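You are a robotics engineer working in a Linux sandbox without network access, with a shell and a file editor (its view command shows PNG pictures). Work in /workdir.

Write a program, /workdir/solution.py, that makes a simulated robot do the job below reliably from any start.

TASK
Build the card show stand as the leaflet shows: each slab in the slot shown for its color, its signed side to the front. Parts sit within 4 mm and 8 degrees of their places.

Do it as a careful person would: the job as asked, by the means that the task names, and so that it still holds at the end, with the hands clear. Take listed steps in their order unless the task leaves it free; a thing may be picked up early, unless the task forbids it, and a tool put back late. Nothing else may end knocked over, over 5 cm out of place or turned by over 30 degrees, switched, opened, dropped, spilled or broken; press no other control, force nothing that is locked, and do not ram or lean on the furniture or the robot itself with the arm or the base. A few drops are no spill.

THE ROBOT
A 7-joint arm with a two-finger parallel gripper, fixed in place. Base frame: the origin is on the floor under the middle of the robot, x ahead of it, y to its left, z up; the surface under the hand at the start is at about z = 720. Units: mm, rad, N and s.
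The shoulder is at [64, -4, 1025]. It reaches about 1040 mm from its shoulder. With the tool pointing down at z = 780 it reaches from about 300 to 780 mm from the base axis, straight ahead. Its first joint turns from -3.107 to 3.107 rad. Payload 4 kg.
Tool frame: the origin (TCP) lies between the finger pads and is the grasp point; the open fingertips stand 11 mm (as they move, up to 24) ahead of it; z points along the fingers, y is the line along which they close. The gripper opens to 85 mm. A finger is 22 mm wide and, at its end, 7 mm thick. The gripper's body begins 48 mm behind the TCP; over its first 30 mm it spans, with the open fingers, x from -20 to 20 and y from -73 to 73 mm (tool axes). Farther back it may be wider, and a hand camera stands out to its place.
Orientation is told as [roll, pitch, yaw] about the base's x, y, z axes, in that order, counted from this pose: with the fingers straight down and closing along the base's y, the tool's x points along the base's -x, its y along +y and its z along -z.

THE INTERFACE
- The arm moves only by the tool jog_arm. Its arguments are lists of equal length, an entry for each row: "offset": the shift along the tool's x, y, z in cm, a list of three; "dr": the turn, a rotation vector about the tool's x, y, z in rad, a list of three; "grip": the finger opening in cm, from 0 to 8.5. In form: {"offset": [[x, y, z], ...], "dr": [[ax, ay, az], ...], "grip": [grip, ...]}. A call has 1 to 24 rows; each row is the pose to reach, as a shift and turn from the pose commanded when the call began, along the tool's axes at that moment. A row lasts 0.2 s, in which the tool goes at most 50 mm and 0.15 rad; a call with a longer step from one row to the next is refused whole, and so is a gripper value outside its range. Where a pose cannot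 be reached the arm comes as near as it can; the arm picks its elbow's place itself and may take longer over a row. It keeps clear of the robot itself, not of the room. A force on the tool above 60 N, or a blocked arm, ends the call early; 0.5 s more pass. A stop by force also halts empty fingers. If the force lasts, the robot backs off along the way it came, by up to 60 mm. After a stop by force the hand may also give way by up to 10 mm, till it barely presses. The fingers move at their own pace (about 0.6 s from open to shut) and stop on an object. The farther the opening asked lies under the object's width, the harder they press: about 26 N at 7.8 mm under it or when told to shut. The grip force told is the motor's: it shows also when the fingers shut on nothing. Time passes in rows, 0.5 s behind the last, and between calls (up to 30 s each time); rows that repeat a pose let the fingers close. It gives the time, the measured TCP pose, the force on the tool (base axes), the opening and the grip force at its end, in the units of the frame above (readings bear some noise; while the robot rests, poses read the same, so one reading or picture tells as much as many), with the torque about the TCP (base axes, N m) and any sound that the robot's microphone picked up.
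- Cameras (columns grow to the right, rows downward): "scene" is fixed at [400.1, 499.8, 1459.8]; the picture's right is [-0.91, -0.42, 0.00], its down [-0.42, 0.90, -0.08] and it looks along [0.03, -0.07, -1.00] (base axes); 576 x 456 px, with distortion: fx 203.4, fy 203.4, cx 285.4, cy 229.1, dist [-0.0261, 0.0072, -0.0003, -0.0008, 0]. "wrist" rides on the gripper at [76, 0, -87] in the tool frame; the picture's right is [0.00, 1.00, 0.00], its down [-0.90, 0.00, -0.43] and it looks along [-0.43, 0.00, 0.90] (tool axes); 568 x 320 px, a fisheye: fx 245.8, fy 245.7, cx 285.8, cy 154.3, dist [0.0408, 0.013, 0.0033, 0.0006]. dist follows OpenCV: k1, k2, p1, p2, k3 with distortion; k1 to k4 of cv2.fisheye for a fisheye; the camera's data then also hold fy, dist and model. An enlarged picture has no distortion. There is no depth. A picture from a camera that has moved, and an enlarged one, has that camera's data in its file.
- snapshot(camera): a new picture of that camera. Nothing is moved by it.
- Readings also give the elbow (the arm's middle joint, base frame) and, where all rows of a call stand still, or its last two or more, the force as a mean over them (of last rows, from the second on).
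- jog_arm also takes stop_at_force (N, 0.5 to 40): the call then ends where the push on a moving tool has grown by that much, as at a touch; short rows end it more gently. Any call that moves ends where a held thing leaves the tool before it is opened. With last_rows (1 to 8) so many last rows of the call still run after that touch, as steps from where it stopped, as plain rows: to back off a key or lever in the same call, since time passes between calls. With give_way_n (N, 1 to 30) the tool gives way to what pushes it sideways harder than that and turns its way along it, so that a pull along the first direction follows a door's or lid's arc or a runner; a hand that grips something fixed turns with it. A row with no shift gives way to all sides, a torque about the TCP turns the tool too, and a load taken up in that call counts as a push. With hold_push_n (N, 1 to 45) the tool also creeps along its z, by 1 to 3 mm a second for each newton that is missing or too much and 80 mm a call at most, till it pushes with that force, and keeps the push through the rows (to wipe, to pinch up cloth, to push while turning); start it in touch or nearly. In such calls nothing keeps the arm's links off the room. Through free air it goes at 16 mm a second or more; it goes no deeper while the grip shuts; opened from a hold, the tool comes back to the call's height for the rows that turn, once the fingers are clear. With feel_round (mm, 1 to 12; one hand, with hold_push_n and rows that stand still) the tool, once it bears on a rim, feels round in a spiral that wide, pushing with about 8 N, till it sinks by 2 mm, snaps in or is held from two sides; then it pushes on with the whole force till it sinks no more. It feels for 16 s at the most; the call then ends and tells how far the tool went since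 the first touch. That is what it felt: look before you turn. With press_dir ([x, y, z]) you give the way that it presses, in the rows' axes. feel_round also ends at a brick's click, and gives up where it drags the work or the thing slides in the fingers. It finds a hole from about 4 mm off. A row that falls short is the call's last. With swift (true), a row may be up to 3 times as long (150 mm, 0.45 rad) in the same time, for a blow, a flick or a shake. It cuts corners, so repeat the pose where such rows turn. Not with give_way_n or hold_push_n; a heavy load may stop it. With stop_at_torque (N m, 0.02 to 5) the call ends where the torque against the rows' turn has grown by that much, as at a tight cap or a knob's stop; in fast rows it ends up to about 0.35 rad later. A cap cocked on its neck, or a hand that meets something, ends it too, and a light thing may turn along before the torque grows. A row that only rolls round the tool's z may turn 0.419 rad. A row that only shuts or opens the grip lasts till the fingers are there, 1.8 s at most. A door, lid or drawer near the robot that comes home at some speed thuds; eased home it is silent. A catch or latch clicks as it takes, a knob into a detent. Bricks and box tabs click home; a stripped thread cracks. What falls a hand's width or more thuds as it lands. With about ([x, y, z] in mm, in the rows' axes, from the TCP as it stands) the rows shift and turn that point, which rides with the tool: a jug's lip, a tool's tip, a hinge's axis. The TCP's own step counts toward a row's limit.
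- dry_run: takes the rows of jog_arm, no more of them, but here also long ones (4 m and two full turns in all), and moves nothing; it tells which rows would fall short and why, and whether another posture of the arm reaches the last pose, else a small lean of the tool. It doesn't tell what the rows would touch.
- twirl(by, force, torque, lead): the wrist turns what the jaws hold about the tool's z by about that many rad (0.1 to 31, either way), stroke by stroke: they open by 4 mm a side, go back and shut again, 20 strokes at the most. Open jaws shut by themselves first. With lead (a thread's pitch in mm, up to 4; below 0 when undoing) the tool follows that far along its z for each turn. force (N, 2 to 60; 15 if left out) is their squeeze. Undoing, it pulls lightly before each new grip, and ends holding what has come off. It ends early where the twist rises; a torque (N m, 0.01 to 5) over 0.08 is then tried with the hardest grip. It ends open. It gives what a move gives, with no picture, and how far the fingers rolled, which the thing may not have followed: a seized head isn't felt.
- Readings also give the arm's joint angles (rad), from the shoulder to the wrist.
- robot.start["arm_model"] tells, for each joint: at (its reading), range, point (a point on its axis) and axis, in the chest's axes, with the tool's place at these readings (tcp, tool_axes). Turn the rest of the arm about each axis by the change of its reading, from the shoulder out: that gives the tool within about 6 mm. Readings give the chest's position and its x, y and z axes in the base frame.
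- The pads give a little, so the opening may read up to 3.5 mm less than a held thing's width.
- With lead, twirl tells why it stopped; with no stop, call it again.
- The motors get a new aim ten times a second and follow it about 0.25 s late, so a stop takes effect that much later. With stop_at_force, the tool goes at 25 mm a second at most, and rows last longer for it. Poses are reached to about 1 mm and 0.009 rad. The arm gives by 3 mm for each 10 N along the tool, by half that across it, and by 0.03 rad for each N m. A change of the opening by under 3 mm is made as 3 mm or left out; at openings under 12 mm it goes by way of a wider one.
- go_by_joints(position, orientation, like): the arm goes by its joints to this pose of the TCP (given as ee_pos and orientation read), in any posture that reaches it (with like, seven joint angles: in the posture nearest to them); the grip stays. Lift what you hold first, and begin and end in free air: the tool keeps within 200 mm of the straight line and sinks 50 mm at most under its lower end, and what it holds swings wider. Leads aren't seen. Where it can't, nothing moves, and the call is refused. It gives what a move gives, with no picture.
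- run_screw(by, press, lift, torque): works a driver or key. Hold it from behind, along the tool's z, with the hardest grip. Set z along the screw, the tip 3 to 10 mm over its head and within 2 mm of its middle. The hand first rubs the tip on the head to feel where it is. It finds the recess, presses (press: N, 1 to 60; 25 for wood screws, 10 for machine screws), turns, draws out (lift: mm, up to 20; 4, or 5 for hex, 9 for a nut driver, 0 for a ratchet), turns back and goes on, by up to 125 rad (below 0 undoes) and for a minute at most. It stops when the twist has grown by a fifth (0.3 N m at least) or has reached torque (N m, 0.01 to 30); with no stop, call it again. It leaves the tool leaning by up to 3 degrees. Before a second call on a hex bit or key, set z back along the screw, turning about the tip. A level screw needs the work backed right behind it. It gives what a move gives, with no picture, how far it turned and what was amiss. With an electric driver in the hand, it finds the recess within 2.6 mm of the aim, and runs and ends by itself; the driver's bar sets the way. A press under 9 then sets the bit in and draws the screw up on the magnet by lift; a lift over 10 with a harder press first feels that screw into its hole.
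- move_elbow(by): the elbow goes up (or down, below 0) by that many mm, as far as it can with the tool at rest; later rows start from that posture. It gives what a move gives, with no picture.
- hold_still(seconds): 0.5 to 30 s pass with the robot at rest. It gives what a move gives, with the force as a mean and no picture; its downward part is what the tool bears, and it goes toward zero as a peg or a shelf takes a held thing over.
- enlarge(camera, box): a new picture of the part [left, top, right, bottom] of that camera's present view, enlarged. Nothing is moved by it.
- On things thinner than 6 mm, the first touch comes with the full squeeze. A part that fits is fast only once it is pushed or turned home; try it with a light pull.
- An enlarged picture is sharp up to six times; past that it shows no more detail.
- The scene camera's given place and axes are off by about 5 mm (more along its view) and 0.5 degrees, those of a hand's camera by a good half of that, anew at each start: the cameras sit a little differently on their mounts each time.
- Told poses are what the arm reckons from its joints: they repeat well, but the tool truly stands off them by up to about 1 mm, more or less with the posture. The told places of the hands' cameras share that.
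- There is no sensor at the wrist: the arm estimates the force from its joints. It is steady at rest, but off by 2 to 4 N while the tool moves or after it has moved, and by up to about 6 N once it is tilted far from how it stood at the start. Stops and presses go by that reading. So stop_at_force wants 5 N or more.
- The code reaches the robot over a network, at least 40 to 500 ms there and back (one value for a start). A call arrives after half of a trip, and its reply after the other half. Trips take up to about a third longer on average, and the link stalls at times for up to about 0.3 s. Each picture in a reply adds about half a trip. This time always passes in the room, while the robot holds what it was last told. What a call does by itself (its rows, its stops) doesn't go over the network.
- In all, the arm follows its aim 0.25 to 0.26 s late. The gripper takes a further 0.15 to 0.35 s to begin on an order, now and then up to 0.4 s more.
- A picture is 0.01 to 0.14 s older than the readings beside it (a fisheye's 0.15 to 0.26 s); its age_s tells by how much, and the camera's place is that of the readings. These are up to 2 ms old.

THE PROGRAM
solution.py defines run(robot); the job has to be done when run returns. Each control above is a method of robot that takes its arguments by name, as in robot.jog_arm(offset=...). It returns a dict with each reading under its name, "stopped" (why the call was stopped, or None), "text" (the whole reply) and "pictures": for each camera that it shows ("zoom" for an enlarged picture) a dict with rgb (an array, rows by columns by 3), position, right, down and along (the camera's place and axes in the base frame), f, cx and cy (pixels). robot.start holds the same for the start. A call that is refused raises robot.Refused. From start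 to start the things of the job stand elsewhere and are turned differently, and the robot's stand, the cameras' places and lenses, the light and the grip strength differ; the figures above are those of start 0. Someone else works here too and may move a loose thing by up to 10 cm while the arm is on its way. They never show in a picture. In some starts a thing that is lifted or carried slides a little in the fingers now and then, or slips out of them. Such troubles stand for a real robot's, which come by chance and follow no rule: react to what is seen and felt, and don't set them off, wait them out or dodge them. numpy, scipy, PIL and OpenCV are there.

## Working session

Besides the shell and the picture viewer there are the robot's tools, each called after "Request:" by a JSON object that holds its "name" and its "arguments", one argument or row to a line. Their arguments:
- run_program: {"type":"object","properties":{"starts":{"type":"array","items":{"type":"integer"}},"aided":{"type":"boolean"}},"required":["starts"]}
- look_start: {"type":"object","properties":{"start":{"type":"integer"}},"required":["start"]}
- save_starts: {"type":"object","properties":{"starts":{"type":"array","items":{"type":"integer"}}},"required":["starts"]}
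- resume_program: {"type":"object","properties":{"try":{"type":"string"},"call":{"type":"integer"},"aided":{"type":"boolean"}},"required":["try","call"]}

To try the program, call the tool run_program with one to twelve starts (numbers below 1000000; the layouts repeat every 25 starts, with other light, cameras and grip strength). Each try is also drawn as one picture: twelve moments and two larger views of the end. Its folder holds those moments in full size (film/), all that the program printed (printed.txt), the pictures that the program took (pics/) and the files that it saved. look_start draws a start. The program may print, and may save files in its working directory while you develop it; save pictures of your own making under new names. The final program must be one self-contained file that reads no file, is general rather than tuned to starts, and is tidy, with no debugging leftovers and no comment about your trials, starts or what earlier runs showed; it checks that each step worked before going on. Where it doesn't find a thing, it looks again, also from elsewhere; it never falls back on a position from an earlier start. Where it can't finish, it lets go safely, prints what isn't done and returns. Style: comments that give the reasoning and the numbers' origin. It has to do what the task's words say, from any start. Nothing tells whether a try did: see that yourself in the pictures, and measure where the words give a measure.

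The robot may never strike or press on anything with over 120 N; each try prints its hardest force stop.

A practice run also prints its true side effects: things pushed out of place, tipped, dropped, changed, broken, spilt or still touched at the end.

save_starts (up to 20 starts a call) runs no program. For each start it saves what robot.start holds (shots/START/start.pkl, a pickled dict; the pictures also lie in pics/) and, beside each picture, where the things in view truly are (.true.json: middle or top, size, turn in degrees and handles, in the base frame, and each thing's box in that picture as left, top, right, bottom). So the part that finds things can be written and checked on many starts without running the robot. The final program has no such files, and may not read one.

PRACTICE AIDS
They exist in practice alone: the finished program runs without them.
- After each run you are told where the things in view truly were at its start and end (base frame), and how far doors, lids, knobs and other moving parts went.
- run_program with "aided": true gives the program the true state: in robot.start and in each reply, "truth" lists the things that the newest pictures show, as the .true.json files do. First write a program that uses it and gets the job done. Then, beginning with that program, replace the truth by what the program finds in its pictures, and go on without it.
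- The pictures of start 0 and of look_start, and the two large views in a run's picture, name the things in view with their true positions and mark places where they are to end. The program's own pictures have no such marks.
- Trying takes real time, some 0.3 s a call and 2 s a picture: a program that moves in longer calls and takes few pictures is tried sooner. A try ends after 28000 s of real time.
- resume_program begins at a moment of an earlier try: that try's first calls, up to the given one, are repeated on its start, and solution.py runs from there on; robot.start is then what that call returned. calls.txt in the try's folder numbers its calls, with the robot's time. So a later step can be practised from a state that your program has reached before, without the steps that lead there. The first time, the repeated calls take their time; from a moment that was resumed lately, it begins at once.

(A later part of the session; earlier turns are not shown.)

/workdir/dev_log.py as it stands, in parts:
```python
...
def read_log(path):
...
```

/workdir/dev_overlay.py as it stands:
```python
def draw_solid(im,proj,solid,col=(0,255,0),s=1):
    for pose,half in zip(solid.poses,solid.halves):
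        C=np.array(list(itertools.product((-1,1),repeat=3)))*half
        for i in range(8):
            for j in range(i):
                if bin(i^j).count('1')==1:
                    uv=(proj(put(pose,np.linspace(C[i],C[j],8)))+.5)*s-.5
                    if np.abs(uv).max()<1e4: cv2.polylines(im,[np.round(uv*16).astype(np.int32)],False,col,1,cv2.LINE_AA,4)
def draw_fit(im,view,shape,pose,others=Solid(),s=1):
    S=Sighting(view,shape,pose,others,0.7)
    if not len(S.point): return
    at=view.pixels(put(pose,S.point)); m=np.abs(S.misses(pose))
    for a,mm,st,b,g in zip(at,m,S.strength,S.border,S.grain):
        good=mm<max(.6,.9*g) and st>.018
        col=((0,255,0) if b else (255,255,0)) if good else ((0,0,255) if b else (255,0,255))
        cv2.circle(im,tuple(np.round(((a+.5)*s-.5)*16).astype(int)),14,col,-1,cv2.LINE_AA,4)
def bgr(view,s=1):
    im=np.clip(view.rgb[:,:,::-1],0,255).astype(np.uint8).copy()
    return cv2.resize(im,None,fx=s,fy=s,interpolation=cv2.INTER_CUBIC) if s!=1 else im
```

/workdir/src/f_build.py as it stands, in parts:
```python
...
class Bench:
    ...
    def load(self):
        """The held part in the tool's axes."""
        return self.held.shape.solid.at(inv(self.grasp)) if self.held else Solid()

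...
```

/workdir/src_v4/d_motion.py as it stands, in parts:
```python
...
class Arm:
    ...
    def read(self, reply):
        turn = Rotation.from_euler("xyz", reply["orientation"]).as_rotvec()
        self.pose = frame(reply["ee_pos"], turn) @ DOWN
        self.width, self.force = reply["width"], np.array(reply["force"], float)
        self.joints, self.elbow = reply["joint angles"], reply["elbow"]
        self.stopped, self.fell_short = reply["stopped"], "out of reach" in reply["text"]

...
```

```bash
cd /workdir && cat lib.py | head -40; cat t30.py; cat > t34.py <<'E'
exec(open('/workdir/lib.py').read())
L=read_log(sys.argv[1]+'/calls.pkl')
k=int(sys.argv[2]); name,kw,rep=L[k]
print(name); print(np.round(np.c_[kw['offset'],kw['dr']],2)); print(rep['text'])
E
python3 t34.py runs/022_start53 96; python3 t34.py runs/022_start57 82
```

```text
import glob,json,time,sys
for f in sorted(glob.glob('/workdir/src/*.py'))+['/workdir/dev_overlay.py','/workdir/dev_log.py']: exec(compile(open(f).read(),f,'exec'))
def toolof(r): return frame(r['ee_pos'],Rotation.from_euler('xyz',r['orientation']).as_rotvec())@DOWN
def views_of(run,mount=np.eye(4)):
    V=[]
    for n,kw,r in read_log(f'/workdir/runs/{run}/calls.pkl'):
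        if 'ee_pos' in r: last=r
        if 'zoom' in r['pictures']: V.append(View(r['pictures']['zoom'],mount,toolof(last),last['width']))
    return V
def truth_of(run):
    s=int(run.split('start')[1])%25
    T={}
    for c in ['scene','wrist']:
        for t in json.load(open(f'/workdir/shots/{s}/pics/000_{c}.true.json'))['things']: T[(t['name'],tuple(t['centre']))]=t
    return list(T.values())
exec(open('/workdir/lib.py').read())
run=sys.argv[1]; L=read_log(f'runs/{run}/calls.pkl')
for k in map(int,sys.argv[2:]):
    n,kw,r=L[k]
    if 'ee_pos' not in r: print(k,n); continue
    print(k,n,len(kw.get('offset',[])),'pos',r['ee_pos'],'j',np.array(r['joint angles']),'elb',r['elbow'],'q',np.array(posture(toolof(r))),[l[:200] for l in r['text'].split('\n') if 'short' in l or 'reach' in l or 'limit' in l])
dry_run
[[ -0.45  -0.    -4.51  -0.    -0.     0.  ]
 [ -0.61  -0.23  -9.03  -0.02  -0.02   0.  ]
 [ -0.67  -5.21  -9.02  -0.02  -0.     0.29]
 [ -0.32 -10.02  -9.03  -0.02   0.02   0.58]
 [  0.42 -14.62  -9.08  -0.01   0.04   0.88]
 [  1.52 -18.97  -9.17   0.01   0.06   1.17]
 [  2.92 -23.05  -9.3    0.03   0.07   1.46]
 [  4.6  -26.81  -9.46   0.06   0.09   1.75]
 [  6.49 -30.26  -9.66   0.09   0.1    2.04]
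 [  8.57 -33.39  -9.88   0.13   0.1    2.33]
 [ 10.79 -36.19 -10.12   0.17   0.09   2.62]
 [ 13.11 -38.68 -10.37   0.23   0.08   2.91]
 [ 15.49 -40.86 -10.62  -0.28  -0.04  -3.06]
 [ 17.93 -42.76 -10.87  -0.28  -0.    -2.77]
 [ 18.53 -42.76  -4.9   -0.28  -0.    -2.77]]
would fall short: row 13, 14, 15 (row 13: joint 6, 7 at its end (1 is at the shoulder); short by 10.0 mm and 1.833 rad; another posture of the arm reaches the last pose)
dry_run
[[ -0.     0.     0.     0.     0.     0.  ]
 [  3.35  -1.7   -0.01   0.     0.03  -0.29]
 [  6.62  -3.64  -0.01  -0.     0.07  -0.59]
 [  9.79  -5.82  -0.02  -0.02   0.11  -0.88]
 [ 12.85  -8.22  -0.01  -0.04   0.14  -1.17]
 [ 15.8  -10.86  -0.01  -0.08   0.17  -1.46]
 [ 18.62 -13.71   0.    -0.14   0.2   -1.75]
 [ 21.29 -16.77   0.01  -0.2    0.22  -2.04]
 [ 23.81 -20.05   0.03  -0.28   0.22  -2.33]
 [ 26.17 -23.52   0.05  -0.37   0.22  -2.61]
 [ 28.36 -27.19   0.08  -0.48   0.19  -2.89]
 [ 30.36 -31.04   0.1    0.57  -0.14   3.  ]
 [ 30.51 -31.11   4.92   0.48  -0.09   3.02]
 [ 30.65 -31.17   9.76   0.39  -0.05   3.04]
 [ 30.77 -31.22  14.6    0.32  -0.01   3.05]
 [ 30.8  -31.21  19.47   0.31  -0.01   3.05]]
would fall short: row 12, 13, 14, 15, 16 (row 12: joint 4 at its end (1 is at the shoulder); short by 38.0 mm and 4.957 rad; another posture of the arm reaches the last pose)
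```

View /workdir/runs/022_start51/film.png

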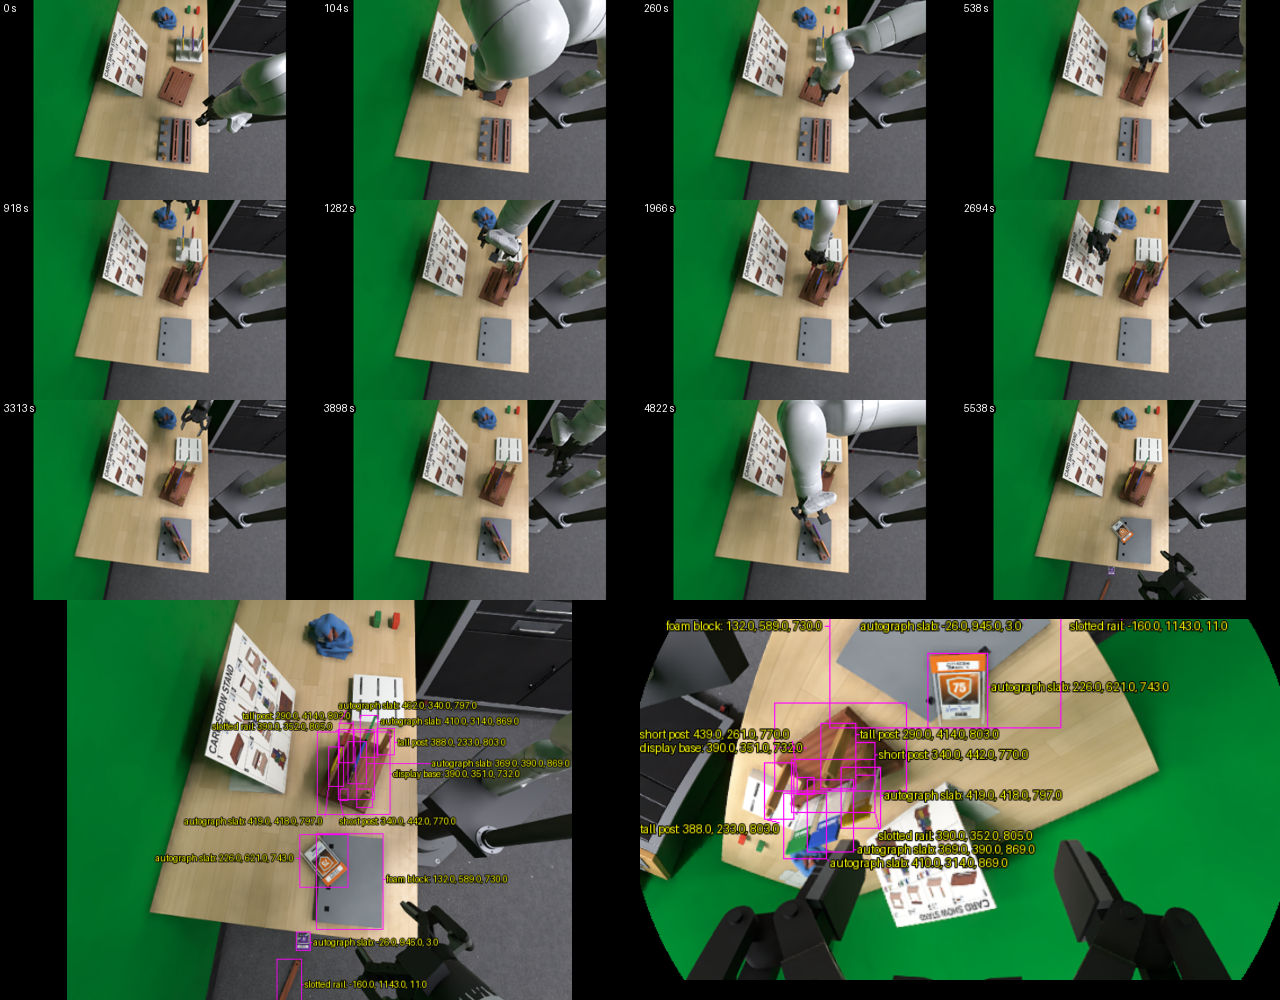

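```bash
cd /workdir && cat > t35.py <<'E'
exec(open('/workdir/lib.py').read())
L=read_log(sys.argv[1]+'/calls.pkl')
prev={}
for k in range(int(sys.argv[2]),int(sys.argv[3])):
    name,kw,rep=L[k]
    T=rep.get('truth')
    if not T: continue
    T=T['things'] if isinstance(T,dict) else T
    print(k,name,rep.get('ee_pos'),'|',' ; '.join('%s %s %s'%(t['name'][:9],np.round(t['centre']).astype(int),np.round(t['size']).astype(int)) for t in T if any(w in t['name'] for w in sys.argv[4:])))
E
python3 t35.py runs/022_start51 495 521 rail tall slab | cut -c1-900 | sed -n '1,4p;$p'; ls runs/022_start51/ov_5[0-3]* runs/022_start51/ov_59*; sed -n 1,2000p runs/022_start51/trace.txt | grep -v "see_loose\|see_built\|elbow\|can_go\|see_joint" | cut -c1-260 | sed -n 62,125p
```

```text
495 jog_arm [546.4, 6.7, 851.0] | slotted r [339 324 870] [238  30  22] ; tall post [388 233 803] [ 20  20 148] ; tall post [290 414 803] [ 20  20 148] ; slotted r [390 351 805] [238  30  22] ; autograph [591  55 794] [ 80   6 136] ; autograph [559 173 794] [ 80   6 136] ; autograph [546   7 794] [ 80   6 136] ; autograph [635 102 794] [ 80   6 136] ; autograph [359 285 934] [ 80   6 136] ; autograph [318 362 934] [ 80   6 136]
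496 jog_arm [546.4, 6.4, 850.3] | slotted r [339 324 870] [238  30  22] ; tall post [388 233 803] [ 20  20 148] ; tall post [290 414 803] [ 20  20 148] ; slotted r [390 351 805] [238  30  22] ; autograph [591  55 794] [ 80   6 136] ; autograph [559 173 794] [ 80   6 136] ; autograph [546   7 794] [ 80   6 136] ; autograph [635 102 794] [ 80   6 136] ; autograph [359 285 934] [ 80   6 136] ; autograph [318 362 934] [ 80   6 136]
497 jog_arm [546.3, 7.1, 879.1] | slotted r [339 324 870] [238  30  22] ; tall post [388 233 803] [ 20  20 148] ; tall post [290 414 803] [ 20  20 148] ; slotted r [390 351 805] [238  30  22] ; autograph [591  55 794] [ 80   6 136] ; autograph [559 173 794] [ 80   6 136] ; autograph [546   7 823] [ 80   6 136] ; autograph [635 102 794] [ 80   6 136] ; autograph [359 285 934] [ 80   6 136] ; autograph [318 362 934] [ 80   6 136]
498 jog_arm [504.7, 191.7, 1024.5] | slotted r [334 321 870] [238  30  22] ; tall post [385 231 803] [ 20  20 148] ; tall post [288 413 803] [ 20  20 148] ; slotted r [390 352 805] [238  30  22] ; autograph [591  55 794] [ 80   6 136] ; autograph [559 173 794] [ 80   6 136] ; autograph [449 201 796] [ 80   6 136] ; autograph [635 102 794] [ 80   6 136] ; autograph [349 279 934] [ 80   6 136] ; autograph [308 357 934] [ 80   6 136]
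520 enlarge None | slotted r [332 320 870] [238  30  22] ; tall post [384 231 804] [ 20  20 148] ; tall post [287 412 803] [ 20  20 148] ; slotted r [390 352 805] [238  30  22] ; autograph [591  55 794] [ 80   6 136] ; autograph [559 173 794] [ 80   6 136] ; autograph [449 214 786] [ 80   6 136] ; autograph [635 102 794] [ 80   6 136] ; autograph [346 278 934] [ 80   6 136] ; autograph [305 355 934] [ 80   6 136]
runs/022_start51/ov_520_hunt.jpg
runs/022_start51/ov_537_hunt.jpg
runs/022_start51/ov_598_hunt.jpg
 1057 #560 find_fallen lep:None  cpu 70
 1057 #560   hunt rail walnut (array([458.45, 373.55, 761.87]), array([-0.86, -0.47, -0.19])) 0.42
 1118 #578   hunt rail walnut (array([445.34, 399.6 , 761.9 ]), array([-0.86, -0.47, -0.19])) 0.29
 1118 #578   hunt rail walnut (array([331.67, 320.11, 871.26]), array([-0.05, -0.03,  1.  ])) 0.77
 1185 #598   hunt rail walnut (array([331.81, 319.77, 870.55]), array([-0.05, -0.03,  1.  ])) 0.69
 1185 #598 find_fallen tor:332,320,871/-62/4  cpu 99
 1185 #598   hunt slab purple (array([636.54, 519.79, 760.22]), array([-0.99,  0.14, -0.  ])) 0.26
 1248 #618   hunt slab purple (array([608.89, 532.08, 802.04]), array([ 0.49, -0.08,  0.87])) 0.26
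 1248 #618   hunt slab purple (array([603.34, 511.41, 841.13]), array([0.93, 0.23, 0.3 ])) 0.29
 1320 #640   hunt slab purple (array([601.83, 482.51, 774.18]), array([-0.22,  0.96,  0.16])) 0.20
 1320 #640 find_fallen pus:None  cpu 76
 1320 #640   hunt slab green (array([411.81, 281.13, 849.42]), array([-0.17, -0.91, -0.39])) 0.36
 1381 #659   hunt slab green (array([453.23, 211.96, 787.2 ]), array([-0.87,  0.22,  0.45])) 0.42
 1381 #659   hunt slab green (array([629.42, 537.21, 791.83]), array([-0.92,  0.02, -0.39])) 0.14
 1381 #659 find_fallen grs:None  cpu 57
 1444 #687 find_standing lost: left tall post, purple slab, green slab  cpu 46
 1444 #687   hunt post oak (array([451.37, 392.42, 752.95]), array([ 0.47, -0.88, -0.  ])) 0.33
 1503 #703   hunt post oak (array([430.96, 421.49, 758.85]), array([-0.47,  0.88, -0.04])) 0.27
 1503 #703   hunt post oak (array([451.04, 337.11, 783.2 ]), array([-0.4 ,  0.83,  0.39])) 0.27
 1564 #721   hunt post oak (array([405.68, 358.04, 828.39]), array([ 0.47, -0.88,  0.02])) 0.29
 1564 #721 find_fallen lep:None  cpu 119
 1564 #721   hunt slab purple (array([586.45, 582.69, 781.18]), array([ 0.15, -0.92, -0.36])) 0.30
 1634 #742   hunt slab purple (array([605.83, 483.3 , 770.96]), array([-0.33,  0.88,  0.34])) 0.10
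 1634 #742   hunt slab purple (array([537.9 , 558.32, 797.57]), array([ 0.83, -0.55, -0.13])) 0.25
 1706 #765   hunt slab purple (array([595.82, 466.53, 788.1 ]), array([-0.12,  0.99, -0.02])) 0.02
 1706 #765 find_fallen pus:None  cpu 117
 1706 #765   hunt slab green (array([448.89, 213.61, 786.87]), array([-0.77,  0.27,  0.58])) 0.76
 1770 #786   hunt slab green (array([370.65, 230.13, 862.14]), array([ 0.74, -0.22, -0.64])) 0.37
 1770 #786   hunt slab green (array([553.13, 584.72, 764.11]), array([ 0.44, -0.9 , -0.09])) 0.41
 1839 #807   hunt slab green (array([555.24, 583.54, 767.53]), array([ 0.25, -0.96,  0.12])) 0.28
 1839 #807 find_fallen grs:None  cpu 93
 1839 #807 survey rat:552,91,734/137/0 fot:131,588,730/136/0 lep:None tor:332,320,871/-62/4 pus:None grs:None bls:634,102,795/-44/0 res:590,54,795/-44/0 yes:559,173,795/137/0  cpu 715
 1876 #824 pick blue slab w 6.5 at [  0.   0. 100.] tool z [ 0.  0. -1.] q [607.78   1.14   2.19   0.01]  cpu 1
 1896 #833 carry to stand roll 0.00/0.00 depth 15.0 down 1.00 q [548.98   1.14  -1.98  -0.  ] j [ 0.07  1.14 -1.94]  cpu 1
 1904 #839 insert True off [-0.2 -0.2  0.3] F [-0.2 -1.7 -1.3]   cpu 0
 1949 #867 pick red slab w 6.5 at [ -0.   0. 100.] tool z [-0.  0. -1.] q [559.81   1.03   2.28  -0.  ]  cpu 1
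 1968 #876 carry to stand roll 0.00/0.00 depth 15.0 down 1.00 q [552.02   1.01  -1.78   0.01] j [-0.01  1.02 -1.78]  cpu 1
 1977 #882 insert True off [-0.8 -0.2  0.6] F [-1.4 -1.   2.4]   cpu 0
 1983 #886   plan yellow slab open 26 [ 0.  0. 65.] [array([ 0.02,  0.01, 28.  ])] down 1.00 cpu 12
 2023 #906 pick yellow slab w 6.5 at [ -0.   0. 100.] tool z [-0.  0. -1.] q [553.83   1.02  -1.09   0.01]  cpu 13
 2034 #911 carry to stand roll 0.11/0.17 depth 11.2 down 0.99 q [618.31   1.27  -1.89  -0.03] j [-0.03  1.27 -1.91]  cpu 1
 2040 #916 insert True off [0.2 0.  0.5] F [-0.5 -1.2  1.6]   cpu 0
 2082 #946 check_parts lost: left tall post, purple slab, green slab  cpu 4
 2082 #946 find_standing lost: left tall post, purple slab, green slab  cpu 10
 2082 #946   hunt post oak (array([453.52, 387.78, 755.74]), array([-0.47,  0.88, -0.  ])) 0.36
 2133 #961   hunt post oak (array([453.59, 388.07, 758.05]), array([-0.47,  0.88,  0.03])) 0.37
 2133 #961   hunt post oak (array([418.33, 398.43, 867.14]), array([-0.46,  0.88, -0.03])) 0.35
 2201 #984   hunt post oak (array([409.15, 416.26, 872.5 ]), array([-0.48,  0.88, -0.02])) 0.30
 2201 #984 find_fallen lep:None  cpu 64
 2201 #984   hunt slab purple (array([534.07, 544.13, 773.61]), array([ 0.93, -0.3 ,  0.22])) 0.35
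 2268 #1006   hunt slab purple (array([567.59, 581.  , 771.11]), array([ 0.42, -0.9 ,  0.13])) 0.31
 2268 #1006   hunt slab purple (array([596.09, 522.95, 851.34]), array([0.98, 0.19, 0.02])) 0.32
 2337 #1027   hunt slab purple (array([564.61, 578.88, 784.37]), array([ 0.48, -0.77, -0.42])) 0.32
 2337 #1027 find_fallen pus:None  cpu 56
 2337 #1027   hunt slab green (array([419.  , 276.35, 851.82]), array([-0.32, -0.78, -0.54])) 0.35
 2399 #1046   hunt slab green (array([426.11, 163.92, 798.5 ]), array([-0.32,  0.94,  0.07])) 0.26
 2399 #1046   hunt slab green (array([599.64, 482.58, 761.47]), array([-0.38,  0.92, -0.05])) 0.41
 2463 #1065   hunt slab green (array([630.9 , 529.33, 761.67]), array([-0.98,  0.17,  0.03])) 0.26
 2463 #1065 find_fallen grs:None  cpu 69
 2514 #1094 find_standing lost: left tall post, purple slab, green slab  cpu 42
 2514 #1094   hunt post oak (array([454.14, 386.7 , 756.36]), array([-0.48,  0.88,  0.  ])) 0.38
 2575 #1113   hunt post oak (array([458.79, 377.43, 753.11]), array([ 0.48, -0.88,  0.  ])) 0.28
 2575 #1113   hunt post oak (array([463.01, 377.  , 795.72]), array([-0.47,  0.88,  0.07])) 0.28
 2640 #1132   hunt post oak (array([450.86, 393.29, 756.29]), array([-0.48,  0.88,  0.  ])) 0.33
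```

```bash
cd /workdir && grep -v "see_built\|elbow\|see_joint" runs/022_start59/trace.txt | cut -c1-330 | awk '$1>560' | head -60
```

```text
  572 #289 see_loose middle rail [ 0.5 -0.6 -0.8] [ 0 -1 -3] rwa:1.00 cpu 0
  579 #294 see_loose middle rail [ 0.1 -0.2 -0.1] [0 0 0] rwa:1.00 cpu 0
  591 #302 pick middle rail w 30.0 at [ 0. -0.  4.] tool z [-0.  0. -1.] q [606.33   1.     0.96   0.  ]  cpu 15
  591 #303   can_go False would fall short: row 15, 16, 17 (row 15: joint 6, 7 at its end (1 is at the shoulder); short by 1.0 mm and 0.349 rad; another posture of the arm reaches the last pose) [ 1.06  1.   -0.54  1.2   0.52  1.07  0.64]
  612 #312 carry to stand roll 0.20/0.00 depth 5.2 down 0.98 q [457.28   0.56  -1.88   0.09] j [ 0.31  0.57 -1.59]  cpu 1
  619 #318 insert True off [ 0.3 -0.4 -0. ] F [ 1.8 -2.7 -1.4]   cpu 0
  633 #326 see_loose orange slab [ 0.   0.2 -0. ] [ 0  0 -3] sor:1.00 cpu 0
  638 #329 see_loose orange slab [-0.1  0.  -0.2] [1 0 3] sor:1.00 cpu 0
  649 #336 pick orange slab w 6.4 at [ -1.   0. 100.] tool z [ 0.  0. -1.] q [533.81   0.97   1.85   0.  ]  cpu 2
  658 #341 carry to stand roll 0.00/0.00 depth 15.0 down 1.00 q [643.95   1.46   1.31   0.  ] j [-0.43  1.49  1.14]  cpu 0
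  667 #347 insert True off [-0.5  0.  -0. ] F [-0.6 -0.8  0.6]   cpu 0
  682 #355 see_loose purple slab [-0.1  0.5 -0.3] [1 0 8] spu:1.00 cpu 0
  690 #361 see_loose purple slab [ 0.2  0.6 -0.1] [1 0 3] spu:1.00 cpu 0
  705 #371 pick purple slab w 6.4 at [  1.   0. 100.] tool z [-0.  0. -1.] q [593.92   1.1    1.83  -0.01]  cpu 2
  715 #376 carry to stand roll 0.00/0.00 depth 15.0 down 1.00 q [628.22   1.42   1.46  -0.  ] j [-0.41  1.44  1.3 ]  cpu 1
  724 #382 insert True off [-0.9  0.6  0.5] F [-1.1 -1.4 -2.4]   cpu 0
  730 #386   plan green slab open 26 [ 0.  0. 65.] [array([ 0.01, -0.  , 28.  ])] down 1.00 cpu 15
  752 #390 see_loose green slab [ 0.3 -0.4 -0.3] [-1  0  5] sgr:1.00 cpu 0
  760 #396 see_loose green slab [-0.2 -0.3 -0.2] [-2  0 -1] sgr:1.00 cpu 0
  772 #404 pick green slab w 6.4 at [  0.  -0. 101.] tool z [ 0. -0. -1.] q [570.44   1.05   2.03  -0.01]  cpu 15
  779 #406 DROP green slab [ 588.  108. 1035.]
  780 #407 TROUBLE in deliver injected drop sgr:1.00 w 0.0 F [0.5, -2.0, -2.8] 
  805 #428 check_parts lost: green slab  cpu 5
  805 #428 find_standing lost: green slab  cpu 7
  805 #428   hunt slab green (array([516.23, 149.55, 749.62]), array([-0.89,  0.46, -0.03])) 0.82
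  805 #429   can_go False would fall short: row 13, 14, 15, 16, 17 (row 13: joint 6, 7 at its end (1 is at the shoulder); short by 7.0 mm and 1.518 rad; another posture of the arm reaches the last [ 1.07  0.84 -0.55  0.56  0.21  1.79  1.48]
  868 #446   hunt slab green (array([516.32, 149.96, 749.98]), array([-0.89,  0.45, -0.03])) 0.91
  868 #446 find_fallen grs:516,150,750/63/92  cpu 44
  868 #446 survey rat:643,58,734/115/0 fot:208,579,729/131/0 grs:516,150,750/63/92 bls:724,39,794/-65/0 res:666,11,794/-66/0 yes:681,133,794/115/0  cpu 59
  868 #446   plan green slab open 85 [ 0.  0. 65.] [array([ 0.,  0., 28.])] down 0.83 cpu 1
  892 #449 see_loose green slab [ 0.4 -0.2 -0.8] [0 0 0] sgr:1.00 cpu 0
  898 #453 see_loose green slab [0.  0.1 0.1] [0 0 0] sgr:0.96 cpu 0
  913 #463 pick green slab w 80.1 at [ 0. -4. 40.] tool z [ 0.    0.84 -0.54] q [392.99   0.54   0.72   1.45]  cpu 1
  927 #470 carry to rack! roll 0.00/0.00 depth 22.0 down 0.54 q [330.3    1.     0.01   0.84] j [-0.31 -0.83  0.23]  cpu 0
  936 #476 insert True off [0.4 0.3 0.4] F [ 0.4 -3.   2.2]   cpu 0
  939 #478   plan green slab open 26 [ 0.  0. 65.] [array([ 0.02,  0.01, 28.  ])] down 1.00 cpu 16
  964 #483 TROUBLE in see_loose the green slab is not where it was sgr:0.39 w 80.1 F [0.7, 0.1, -1.0] 
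  992 #506 check_parts lost: green slab  cpu 5
  992 #506 find_standing lost: green slab  cpu 6
  992 #506   hunt slab green (array([624.69, -49.85, 751.14]), array([-0.4 ,  0.92,  0.  ])) 0.69
  992 #507   can_go False would fall short: row 11, 12, 13, 14, 15, 16, 17 (row 11: joint 6, 7 at its end (1 is at the shoulder); short by 35.0 mm and 0.244 rad; another posture of the arm reaches [ 1.28  0.79  0.25  0.56  2.76 -1.82 -1.46]
 1027 #508   cut short  F [-0.3 -1.1 -0.7] w 85.1 [20.6 -0.9  0.4] [  16    6 -138] ["out of reach, approached as far as the arm can: row 14 (row 14: the arm would meet the robot's body; short by 13.0 mm and 0.087 rad)"]
 1032 #509 TROUBLE in find_fallen a move was cut short (out of reach) sgr:0.94 bwa:0.93 tpa:1.00 poa:1.00 rwa:1.00 sor:0.94 spu:0.91 sbl:0.98 sre:1.00 sye:0.98 w 85.1 F [-0.3, 1.3, -2.1] 
 1053 #529 check_parts lost: green slab  cpu 5
 1053 #529 find_standing lost: green slab  cpu 6
 1053 #529   hunt slab green (array([257.34, 863.51, 763.31]), array([ 0.67,  0.74, -0.06])) 0.40
 1053 #530   can_go False would fall short: row 11, 12, 13 (row 11: joint 7 at its end (1 is at the shoulder); short by 107.0 mm and 0.07 rad; another posture of the arm reaches the last pose) [ 0.01  0.69  0.58  0.79  2.6  -1.8  -1.22]
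 1087 #531 TROUBLE in find_fallen go_by_joints was refused (it found no way there; nothing moved) sgr:1.00 bwa:0.94 tpa:1.00 poa:1.00 rwa:1.00 sor:0.96 spu:0.96 sbl:0.98 sre:1.00 sye:0.98 w 85.1 F [0.8, -1.5, -3.4] 
 1113 #552 check_parts lost: green slab  cpu 5
 1113 #552 find_standing lost: green slab  cpu 7
 1113 #552   hunt slab green (array([621.97, -49.91, 750.39]), array([-0.35,  0.94, -0.  ])) 0.75
 1113 #553   can_go False would fall short: row 11, 12, 13, 14, 15, 16, 17, 18 (row 11: joint 6, 7 at its end (1 is at the shoulder); short by 41.0 mm and 0.279 rad; another posture of the arm rea [ 1.36  0.82  0.57  0.56  2.52 -1.88 -1.38]
 1149 #554   cut short  F [ 0.   0.2 -4. ] w 85.1 [23.1 -1.2 -0.5] [  14   -4 -159] ["out of reach, approached as far as the arm can: row 14 (row 14: the arm would meet the robot's body; short by 15.0 mm and 0.105 rad)"]
 1153 #555 TROUBLE in find_fallen a move was cut short (out of reach) sgr:1.00 bwa:0.94 tpa:1.00 poa:1.00 rwa:1.00 sor:0.96 spu:0.96 sbl:0.99 sre:1.00 sye:1.00 w 85.1 F [-1.6, -0.3, -1.4] 
 1175 #575 check_parts lost: green slab  cpu 5
 1175 #575 find_standing lost: green slab  cpu 6
 1175 #575   hunt slab green (array([255.29, 862.88, 758.67]), array([0.69, 0.72, 0.04])) 0.36
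 1175 #576   can_go False would fall short: row 11, 12, 13 (row 11: joint 7 at its end (1 is at the shoulder); short by 102.0 mm and 0.087 rad; another posture of the arm reaches the last pose) [-0.02  0.68  0.49  0.81  2.65 -1.77 -1.23]
 1210 #577 TROUBLE in find_fallen go_by_joints was refused (it found no way there; nothing moved) sgr:1.00 bwa:0.94 tpa:1.00 poa:1.00 rwa:1.00 sor:0.98 spu:0.96 sbl:0.99 sre:1.00 sye:1.00 w 85.1 F [-1.0, -0.1, -2.3] 
 1236 #598 check_parts lost: green slab  cpu 3
```

```bash
cd /workdir && grep -v "see_built\|elbow\|see_joint\|can_go" runs/022_start54/trace.txt | cut -c1-260 | awk '($1>150 && $1<480) || ($1>900 && $1<1400)' | head -70
```

```text
  159 #92 DROP right tall post [469. 504. 843.]
  160 #93 TROUBLE in deliver injected drop poa:0.95 w 0.0 F [-2.1, -0.2, 2.5] 
  191 #119 check_parts lost: right tall post  cpu 3
  191 #119 find_standing lost: right tall post  cpu 6
  191 #119   hunt post oak (array([375.24, 498.17, 730.18]), array([-0.66, -0.76, -0.  ])) 0.75
  244 #134   hunt post oak (array([375.78, 497.96, 730.  ]), array([-0.66, -0.75,  0.  ])) 0.88
  244 #134 find_fallen rip:376,498,730/166/90  cpu 37
  244 #134 survey rat:739,121,734/139/0 fot:282,623,729/140/0 rip:376,498,730/166/90 tor:239,572,750/140/0 lep:347,654,766/53/0 rip:301,693,765/51/0 mir:283,624,750/140/0 ors:657,107,793/-42/0 pus:700,156,794/-41/0 grs:736,38,794/139/0 bls:821,136,794/-41/0 re
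  244 #134   no grip right tall post cpu 5
  288 #141 push right tall post to [428.6 570.2 748.9] F [-2.7 -1.2 -0.3]  cpu 8
  288 #141 TROUBLE in pick the right tall post could not be gripped where it was  w 0.0 F [-2.7, -1.2, -0.3] 
  310 #162 check_parts lost: right tall post  cpu 3
  310 #162 find_standing lost: right tall post  cpu 6
  310 #162   hunt post oak (array([320.2 , 423.06, 730.2 ]), array([-0.79, -0.62,  0.  ])) 0.74
  359 #177   hunt post oak (array([321.09, 423.4 , 730.04]), array([-0.79, -0.62,  0.  ])) 0.85
  359 #177 find_fallen rip:321,423,730/-108/90  cpu 32
  359 #177 survey rat:739,121,734/139/0 fot:282,623,729/140/0 rip:321,423,730/-108/90 tor:239,572,750/140/0 lep:347,654,766/53/0 rip:301,693,765/51/0 mir:283,624,750/140/0 ors:658,107,793/-42/0 pus:700,156,794/-41/0 grs:736,38,794/139/0 bls:821,136,794/-41/0 r
  359 #177   plan right tall post open 40 [ 0.  0. 65.] [array([ 0.,  0., 28.])] down 0.83 cpu 1
  383 #182 see_loose right tall post [0.  0.1 0.7] [1 0 0] poa:0.96 cpu 0
  391 #188 see_loose right tall post [-0.  -0.1 -0.6] [0 0 0] poa:1.00 cpu 0
  403 #198 pick right tall post w 19.9 at [-4.  0. 57.] tool z [ 0.82  0.   -0.57] q [330.76   0.46   0.24  -0.77]  cpu 1
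  413 #204 carry to stand roll 0.00/0.00 depth 15.0 down 0.56 q [558.95   1.09   0.82   1.2 ] j [-0.23  1.23  0.77]  cpu 0
  418 #208 insert True off [-0.2 -0.1  0.8] F [-1.7 -2.3 -1.1]   cpu 0
  437 #219 see_loose top rail [2.  0.6 0.3] [  0  -1 -11] rwa:1.00 cpu 0
  445 #225 see_loose top rail [-0.3 -0.   0.3] [0 0 0] rwa:1.00 cpu 0
  457 #235 pick top rail w 30.0 at [0. 0. 4.] tool z [ 0.  0. -1.] q [603.31   0.98  -1.97  -0.  ]  cpu 2
  465 #240 carry to stand roll 0.00/0.00 depth 18.0 down 1.00 q [588.54   1.16  -2.54  -0.01] j [ 0.36  1.18 -2.36]  cpu 0
  472 #246 insert True off [0.2 0.3 0. ] F [-0.8 -0.5  0.5]   cpu 0
  906 #518 DROP blue slab [529. 412. 960.]
  907 #519 TROUBLE in deliver injected drop sbl:1.00 w 0.0 F [-2.3, -1.7, 1.5] 
  936 #544 check_parts lost: blue slab  cpu 6
  936 #544 find_standing lost: blue slab  cpu 6
  936 #544   hunt slab blue (array([608.84, 412.7 , 746.72]), array([ 0.98,  0.2 , -0.05])) 0.76
  971 #548 TROUBLE in find_fallen a pose is out of reach sbl:1.00 bwa:0.89 tpa:1.00 poa:1.00 rwa:0.89 sor:0.95 spu:0.99 sgr:0.95 sre:1.00 sye:0.95 w 85.1 F [-1.6, -0.2, -1.8] 
  993 #569 check_parts lost: blue slab  cpu 5
  993 #569 find_standing lost: blue slab  cpu 6
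  993 #569   hunt slab blue (array([597.31, 431.98, 814.71]), array([-0.43,  0.15,  0.89])) 0.28
 1050 #589   hunt slab blue (array([607.94, 412.85, 746.26]), array([ 0.98,  0.2 , -0.01])) 0.87
 1050 #589 find_fallen bls:608,413,746/102/90  cpu 29
 1050 #589 survey rat:739,121,734/139/0 fot:282,623,729/140/0 bls:608,413,746/102/90 res:779,87,794/-41/0 yes:742,204,794/139/0  cpu 41
 1050 #589   plan blue slab open 85 [ 0.  0. 65.] [array([0., 0., 4.]), array([19.6 ,  3.99, 20.  ])] down 1.00 cpu 5
 1074 #593 see_loose blue slab [-0.3  0.2 -0.2] [-1 -1  0] sbl:1.00 cpu 0
 1082 #599 see_loose blue slab [-0.1 -0.  -0. ] [-1  0  0] sbl:1.00 cpu 0
 1095 #610 pick blue slab w 80.1 at [ 0. -2. 68.] tool z [ 0.   -1.    0.01] q [705.19   1.33  -0.43  -0.  ]  cpu 5
 1109 #616 carry to foam! roll 0.00/0.00 depth 0.0 down 1.00 q [664.14   1.13  -2.45   0.01] j [ 0.08  1.13 -2.41]  cpu 2
 1116 #622   cut short stopped in row 6: the force on the tool changed by as much a F [-0.6 -1.1  1.3] w 80.1 [-1.6  1.4 -7.3] [ 2 -3 -6] []
 1116 #622 insert True off [ 0.4  0.5 -0.6] F [-0.6 -1.1  1.3] stopped in row 6: th  cpu 0
 1118 #624   plan blue slab open 85 [ 0.  0. 65.] [array([ 0.,  0., 28.])] down 0.83 cpu 4
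 1132 #629 TROUBLE in see_loose the blue slab is not where it was sbl:0.57 w 85.1 F [-2.0, 0.9, 0.6] 
 1157 #652 check_parts lost: blue slab  cpu 5
 1157 #652 find_standing lost: blue slab  cpu 6
 1157 #652   hunt slab blue (array([282.42, 623.92, 743.62]), array([ 0.35, -0.94,  0.01])) 0.72
 1216 #670   hunt slab blue (array([282.57, 623.91, 742.4 ]), array([ 0.35, -0.94, -0.  ])) 0.84
 1216 #670 find_fallen bls:283,624,742/21/90  cpu 37
 1216 #670 survey rat:739,121,734/139/0 fot:282,623,729/140/0 bls:283,624,742/21/90 res:779,87,794/-41/0 yes:743,204,794/139/0  cpu 50
 1216 #670   plan blue slab open 85 [ 0.  0. 65.] [array([ 0.,  0., 28.])] down 0.83 cpu 3
 1252 #679 see_loose blue slab [ 0.1  0.3 -0.2] [ 1 -2  0] sbl:1.00 cpu 0
 1259 #685 see_loose blue slab [-0.1  0.1  0.3] [0 2 0] sbl:0.99 cpu 0
 1272 #695 pick blue slab w 80.1 at [ 0.  4. 68.] tool z [ 0.   -0.83 -0.56] q [536.52   0.56  -1.35  -1.03]  cpu 4
 1287 #701 carry to rack! roll 0.00/0.00 depth 22.0 down 0.56 q [525.02   0.87   2.38  -1.5 ] j [-0.47  0.56  2.27]  cpu 2
 1292 #704 insert True off [-0.8  0.   0.3] F [-2.5 -0.6  2.2]   cpu 0
 1295 #706   plan blue slab open 26 [ 0.  0. 65.] [array([-0.04,  0.  , 28.  ])] down 1.00 cpu 9
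 1309 #709 see_loose blue slab [-1.  -0.4  0.1] [-1  0 -1] sbl:1.00 cpu 0
 1315 #714 see_loose blue slab [-0.   0.1 -0.1] [-1  0  1] sbl:1.00 cpu 0
 1326 #723 pick blue slab w 6.4 at [  0.   0. 108.] tool z [-0.  0. -1.] q [697.8    1.44  -0.78   0.  ]  cpu 10
 1338 #729 carry to stand roll 0.08/0.09 depth 14.9 down 1.00 q [688.74   1.56  -2.46  -0.07] j [ 0.75  1.66 -2.22]  cpu 2
 1345 #735 insert True off [-0.5  0.1  0.5] F [-0.9 -0.6  3.3]   cpu 0
 1350 #739   plan red slab open 26 [ 0.  0. 65.] [array([-0.07, -0.08, 28.  ])] down 0.98 cpu 8
 1374 #747 see_loose red slab [-0.2 -0.1 -0.3] [0 0 0] sre:1.00 cpu 0
 1382 #753 see_loose red slab [ 0.  -0.2 -0. ] [0 0 1] sre:1.00 cpu 0
```

```bash
cd /workdir && python3 - <<'E'
import pickle
s=pickle.load(open('shots/0/start.pkl','rb'))
print(s['arm_model']); print(s.keys())
E
grep -n "go_by_joints" runs/022_start53/calls.txt | head -3 | cut -c1-300
```

```text
{'at': [0.75328, 0.2344, -0.111, 1.59837, 0.02653, 1.31057, 2.27364], 'range': [[-3.05433, 3.05433], [-2.19911, 2.19911], [-3.05433, 3.05433], [0.03491, 2.53073], [-3.05433, 3.05433], [-2.04204, 2.04204], [-3.05433, 3.05433]], 'point': [[60.0, 0.0, -128.4], [63.7, -3.9, 0.0], [103.7, 24.8, 204.6], [134.5, 62.4, 409.4], [259.8, 220.3, 355.9], [325.8, 298.5, 328.6], [325.7, 298.6, 161.2]], 'axis': [[0.0, 0.0, 1.0], [-0.684, 0.7295, 0.0], [-0.1694, -0.1589, -0.9727], [-0.7584, 0.6512, 0.0257], [-0.6245, -0.7374, 0.2575], [-0.7631, 0.6463, 0.0001], [0.0001, 0.0001, 1.0]], 'slides': [False, False, False, False, False, False, False], 'tcp': [325.7, 298.6, 19.1], 'tool_axes': [[-1.0, -0.0002, 0.0001], [-0.0002, 1.0, -0.0001], [-0.0001, -0.0001, -1.0]]}
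dict_keys(['stopped', 'text', 'time', 'ee_pos', 'orientation', 'force', 'torque', 'width', 'grasp_force', 'joint angles', 'elbow', 'chest position', 'chest axes', 'pictures', 'arm_model'])
242:242 395.6 s go_by_joints
411:411 697.0 s go_by_joints
628:628 1107.7 s go_by_joints
```

```bash
cd /workdir && cat mkres.py; ls shots; python3 - <<'E'
import pickle,glob
for f in sorted(glob.glob('shots/*/start.pkl'))[:30]:
    s=pickle.load(open(f,'rb')); print(f,s['chest position'],s['chest axes'][0],s['arm_model']['point'][0],s['ee_pos'])
E
```

```text
import pickle,sys,base64
# dev: resume from a saved state.  mkres.py state.pkl
s=base64.b64encode(open(sys.argv[1],'rb').read()).decode()
open('dev_resume.py','w').write('''
import base64
_ST=pickle.loads(base64.b64decode("%s"))
def _ainit(self,robot):
    self.robot=robot; self.read(robot.hold_still(seconds=0.5)); self.aim=self.pose; self.opening=0 if _ST['held'] else min(self.width,85); self.mount=_ST['mount']; self.gain=_ST['gain']
Arm.__init__=_ainit
_binit=Builder.__init__
def _b(self,robot):
    _binit(self,robot); self.calibrated=True; self.grasp=_ST['grasp']
    for p in [self.base,self.rack,self.foam]+self.parts:
        p.pose,p.built=_ST['poses'][p.name]
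        if p.name==_ST['held']: self.held=p
Builder.__init__=_b
_sv=Builder.survey
def _s(self,around):
    Builder.survey=_sv
    if %r: _sv(self,self.arm.pose[:3,3])
Builder.survey=_s
'''%(s,'survey' in sys.argv[1]))
0
1
10
11
2
3
4
5
6
7
8
9
shots/0/start.pkl [-0.0, 0.0, 1024.9] [1.0, 0.0, 0.0] [60.0, 0.0, -128.4] [325.6, 298.8, 1043.9]
shots/1/start.pkl [0.0, 0.0, 1024.7] [1.0, 0.0, 0.0] [60.0, 0.0, -128.4] [543.3, -19.8, 992.8]
shots/10/start.pkl [-0.2, 0.2, 1024.8] [1.0, 0.0, 0.0] [60.0, 0.0, -128.4] [247.8, 411.0, 979.8]
shots/11/start.pkl [0.1, 0.1, 1024.9] [1.0, 0.0, 0.0] [60.0, 0.0, -128.4] [81.9, 452.6, 1007.0]
shots/2/start.pkl [-0.1, 0.1, 1024.6] [1.0, 0.0, 0.0] [60.0, 0.0, -128.4] [325.2, 357.1, 988.6]
shots/3/start.pkl [-0.1, 0.1, 1024.4] [1.0, 0.0, 0.0] [60.0, 0.0, -128.4] [539.6, -68.3, 1016.6]
shots/4/start.pkl [0.0, 0.0, 1024.8] [1.0, 0.0, 0.0] [60.0, 0.0, -128.4] [354.2, 293.8, 1024.1]
shots/5/start.pkl [-0.0, -0.2, 1025.0] [1.0, 0.0, 0.0] [60.0, 0.0, -128.4] [476.7, 260.7, 1002.7]
shots/6/start.pkl [-0.0, 0.1, 1024.9] [1.0, 0.0, 0.0] [60.0, 0.0, -128.4] [470.3, 272.3, 1022.7]
shots/7/start.pkl [0.1, 0.0, 1024.8] [1.0, 0.0, 0.0] [60.0, 0.0, -128.4] [511.0, 184.0, 982.1]
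shots/8/start.pkl [-0.1, 0.1, 1024.9] [1.0, 0.0, 0.0] [60.0, 0.0, -128.4] [191.7, 417.8, 1009.1]
shots/9/start.pkl [-0.1, 0.0, 1024.8] [1.0, 0.0, 0.0] [60.0, 0.0, -128.4] [144.1, 436.9, 977.3]
```

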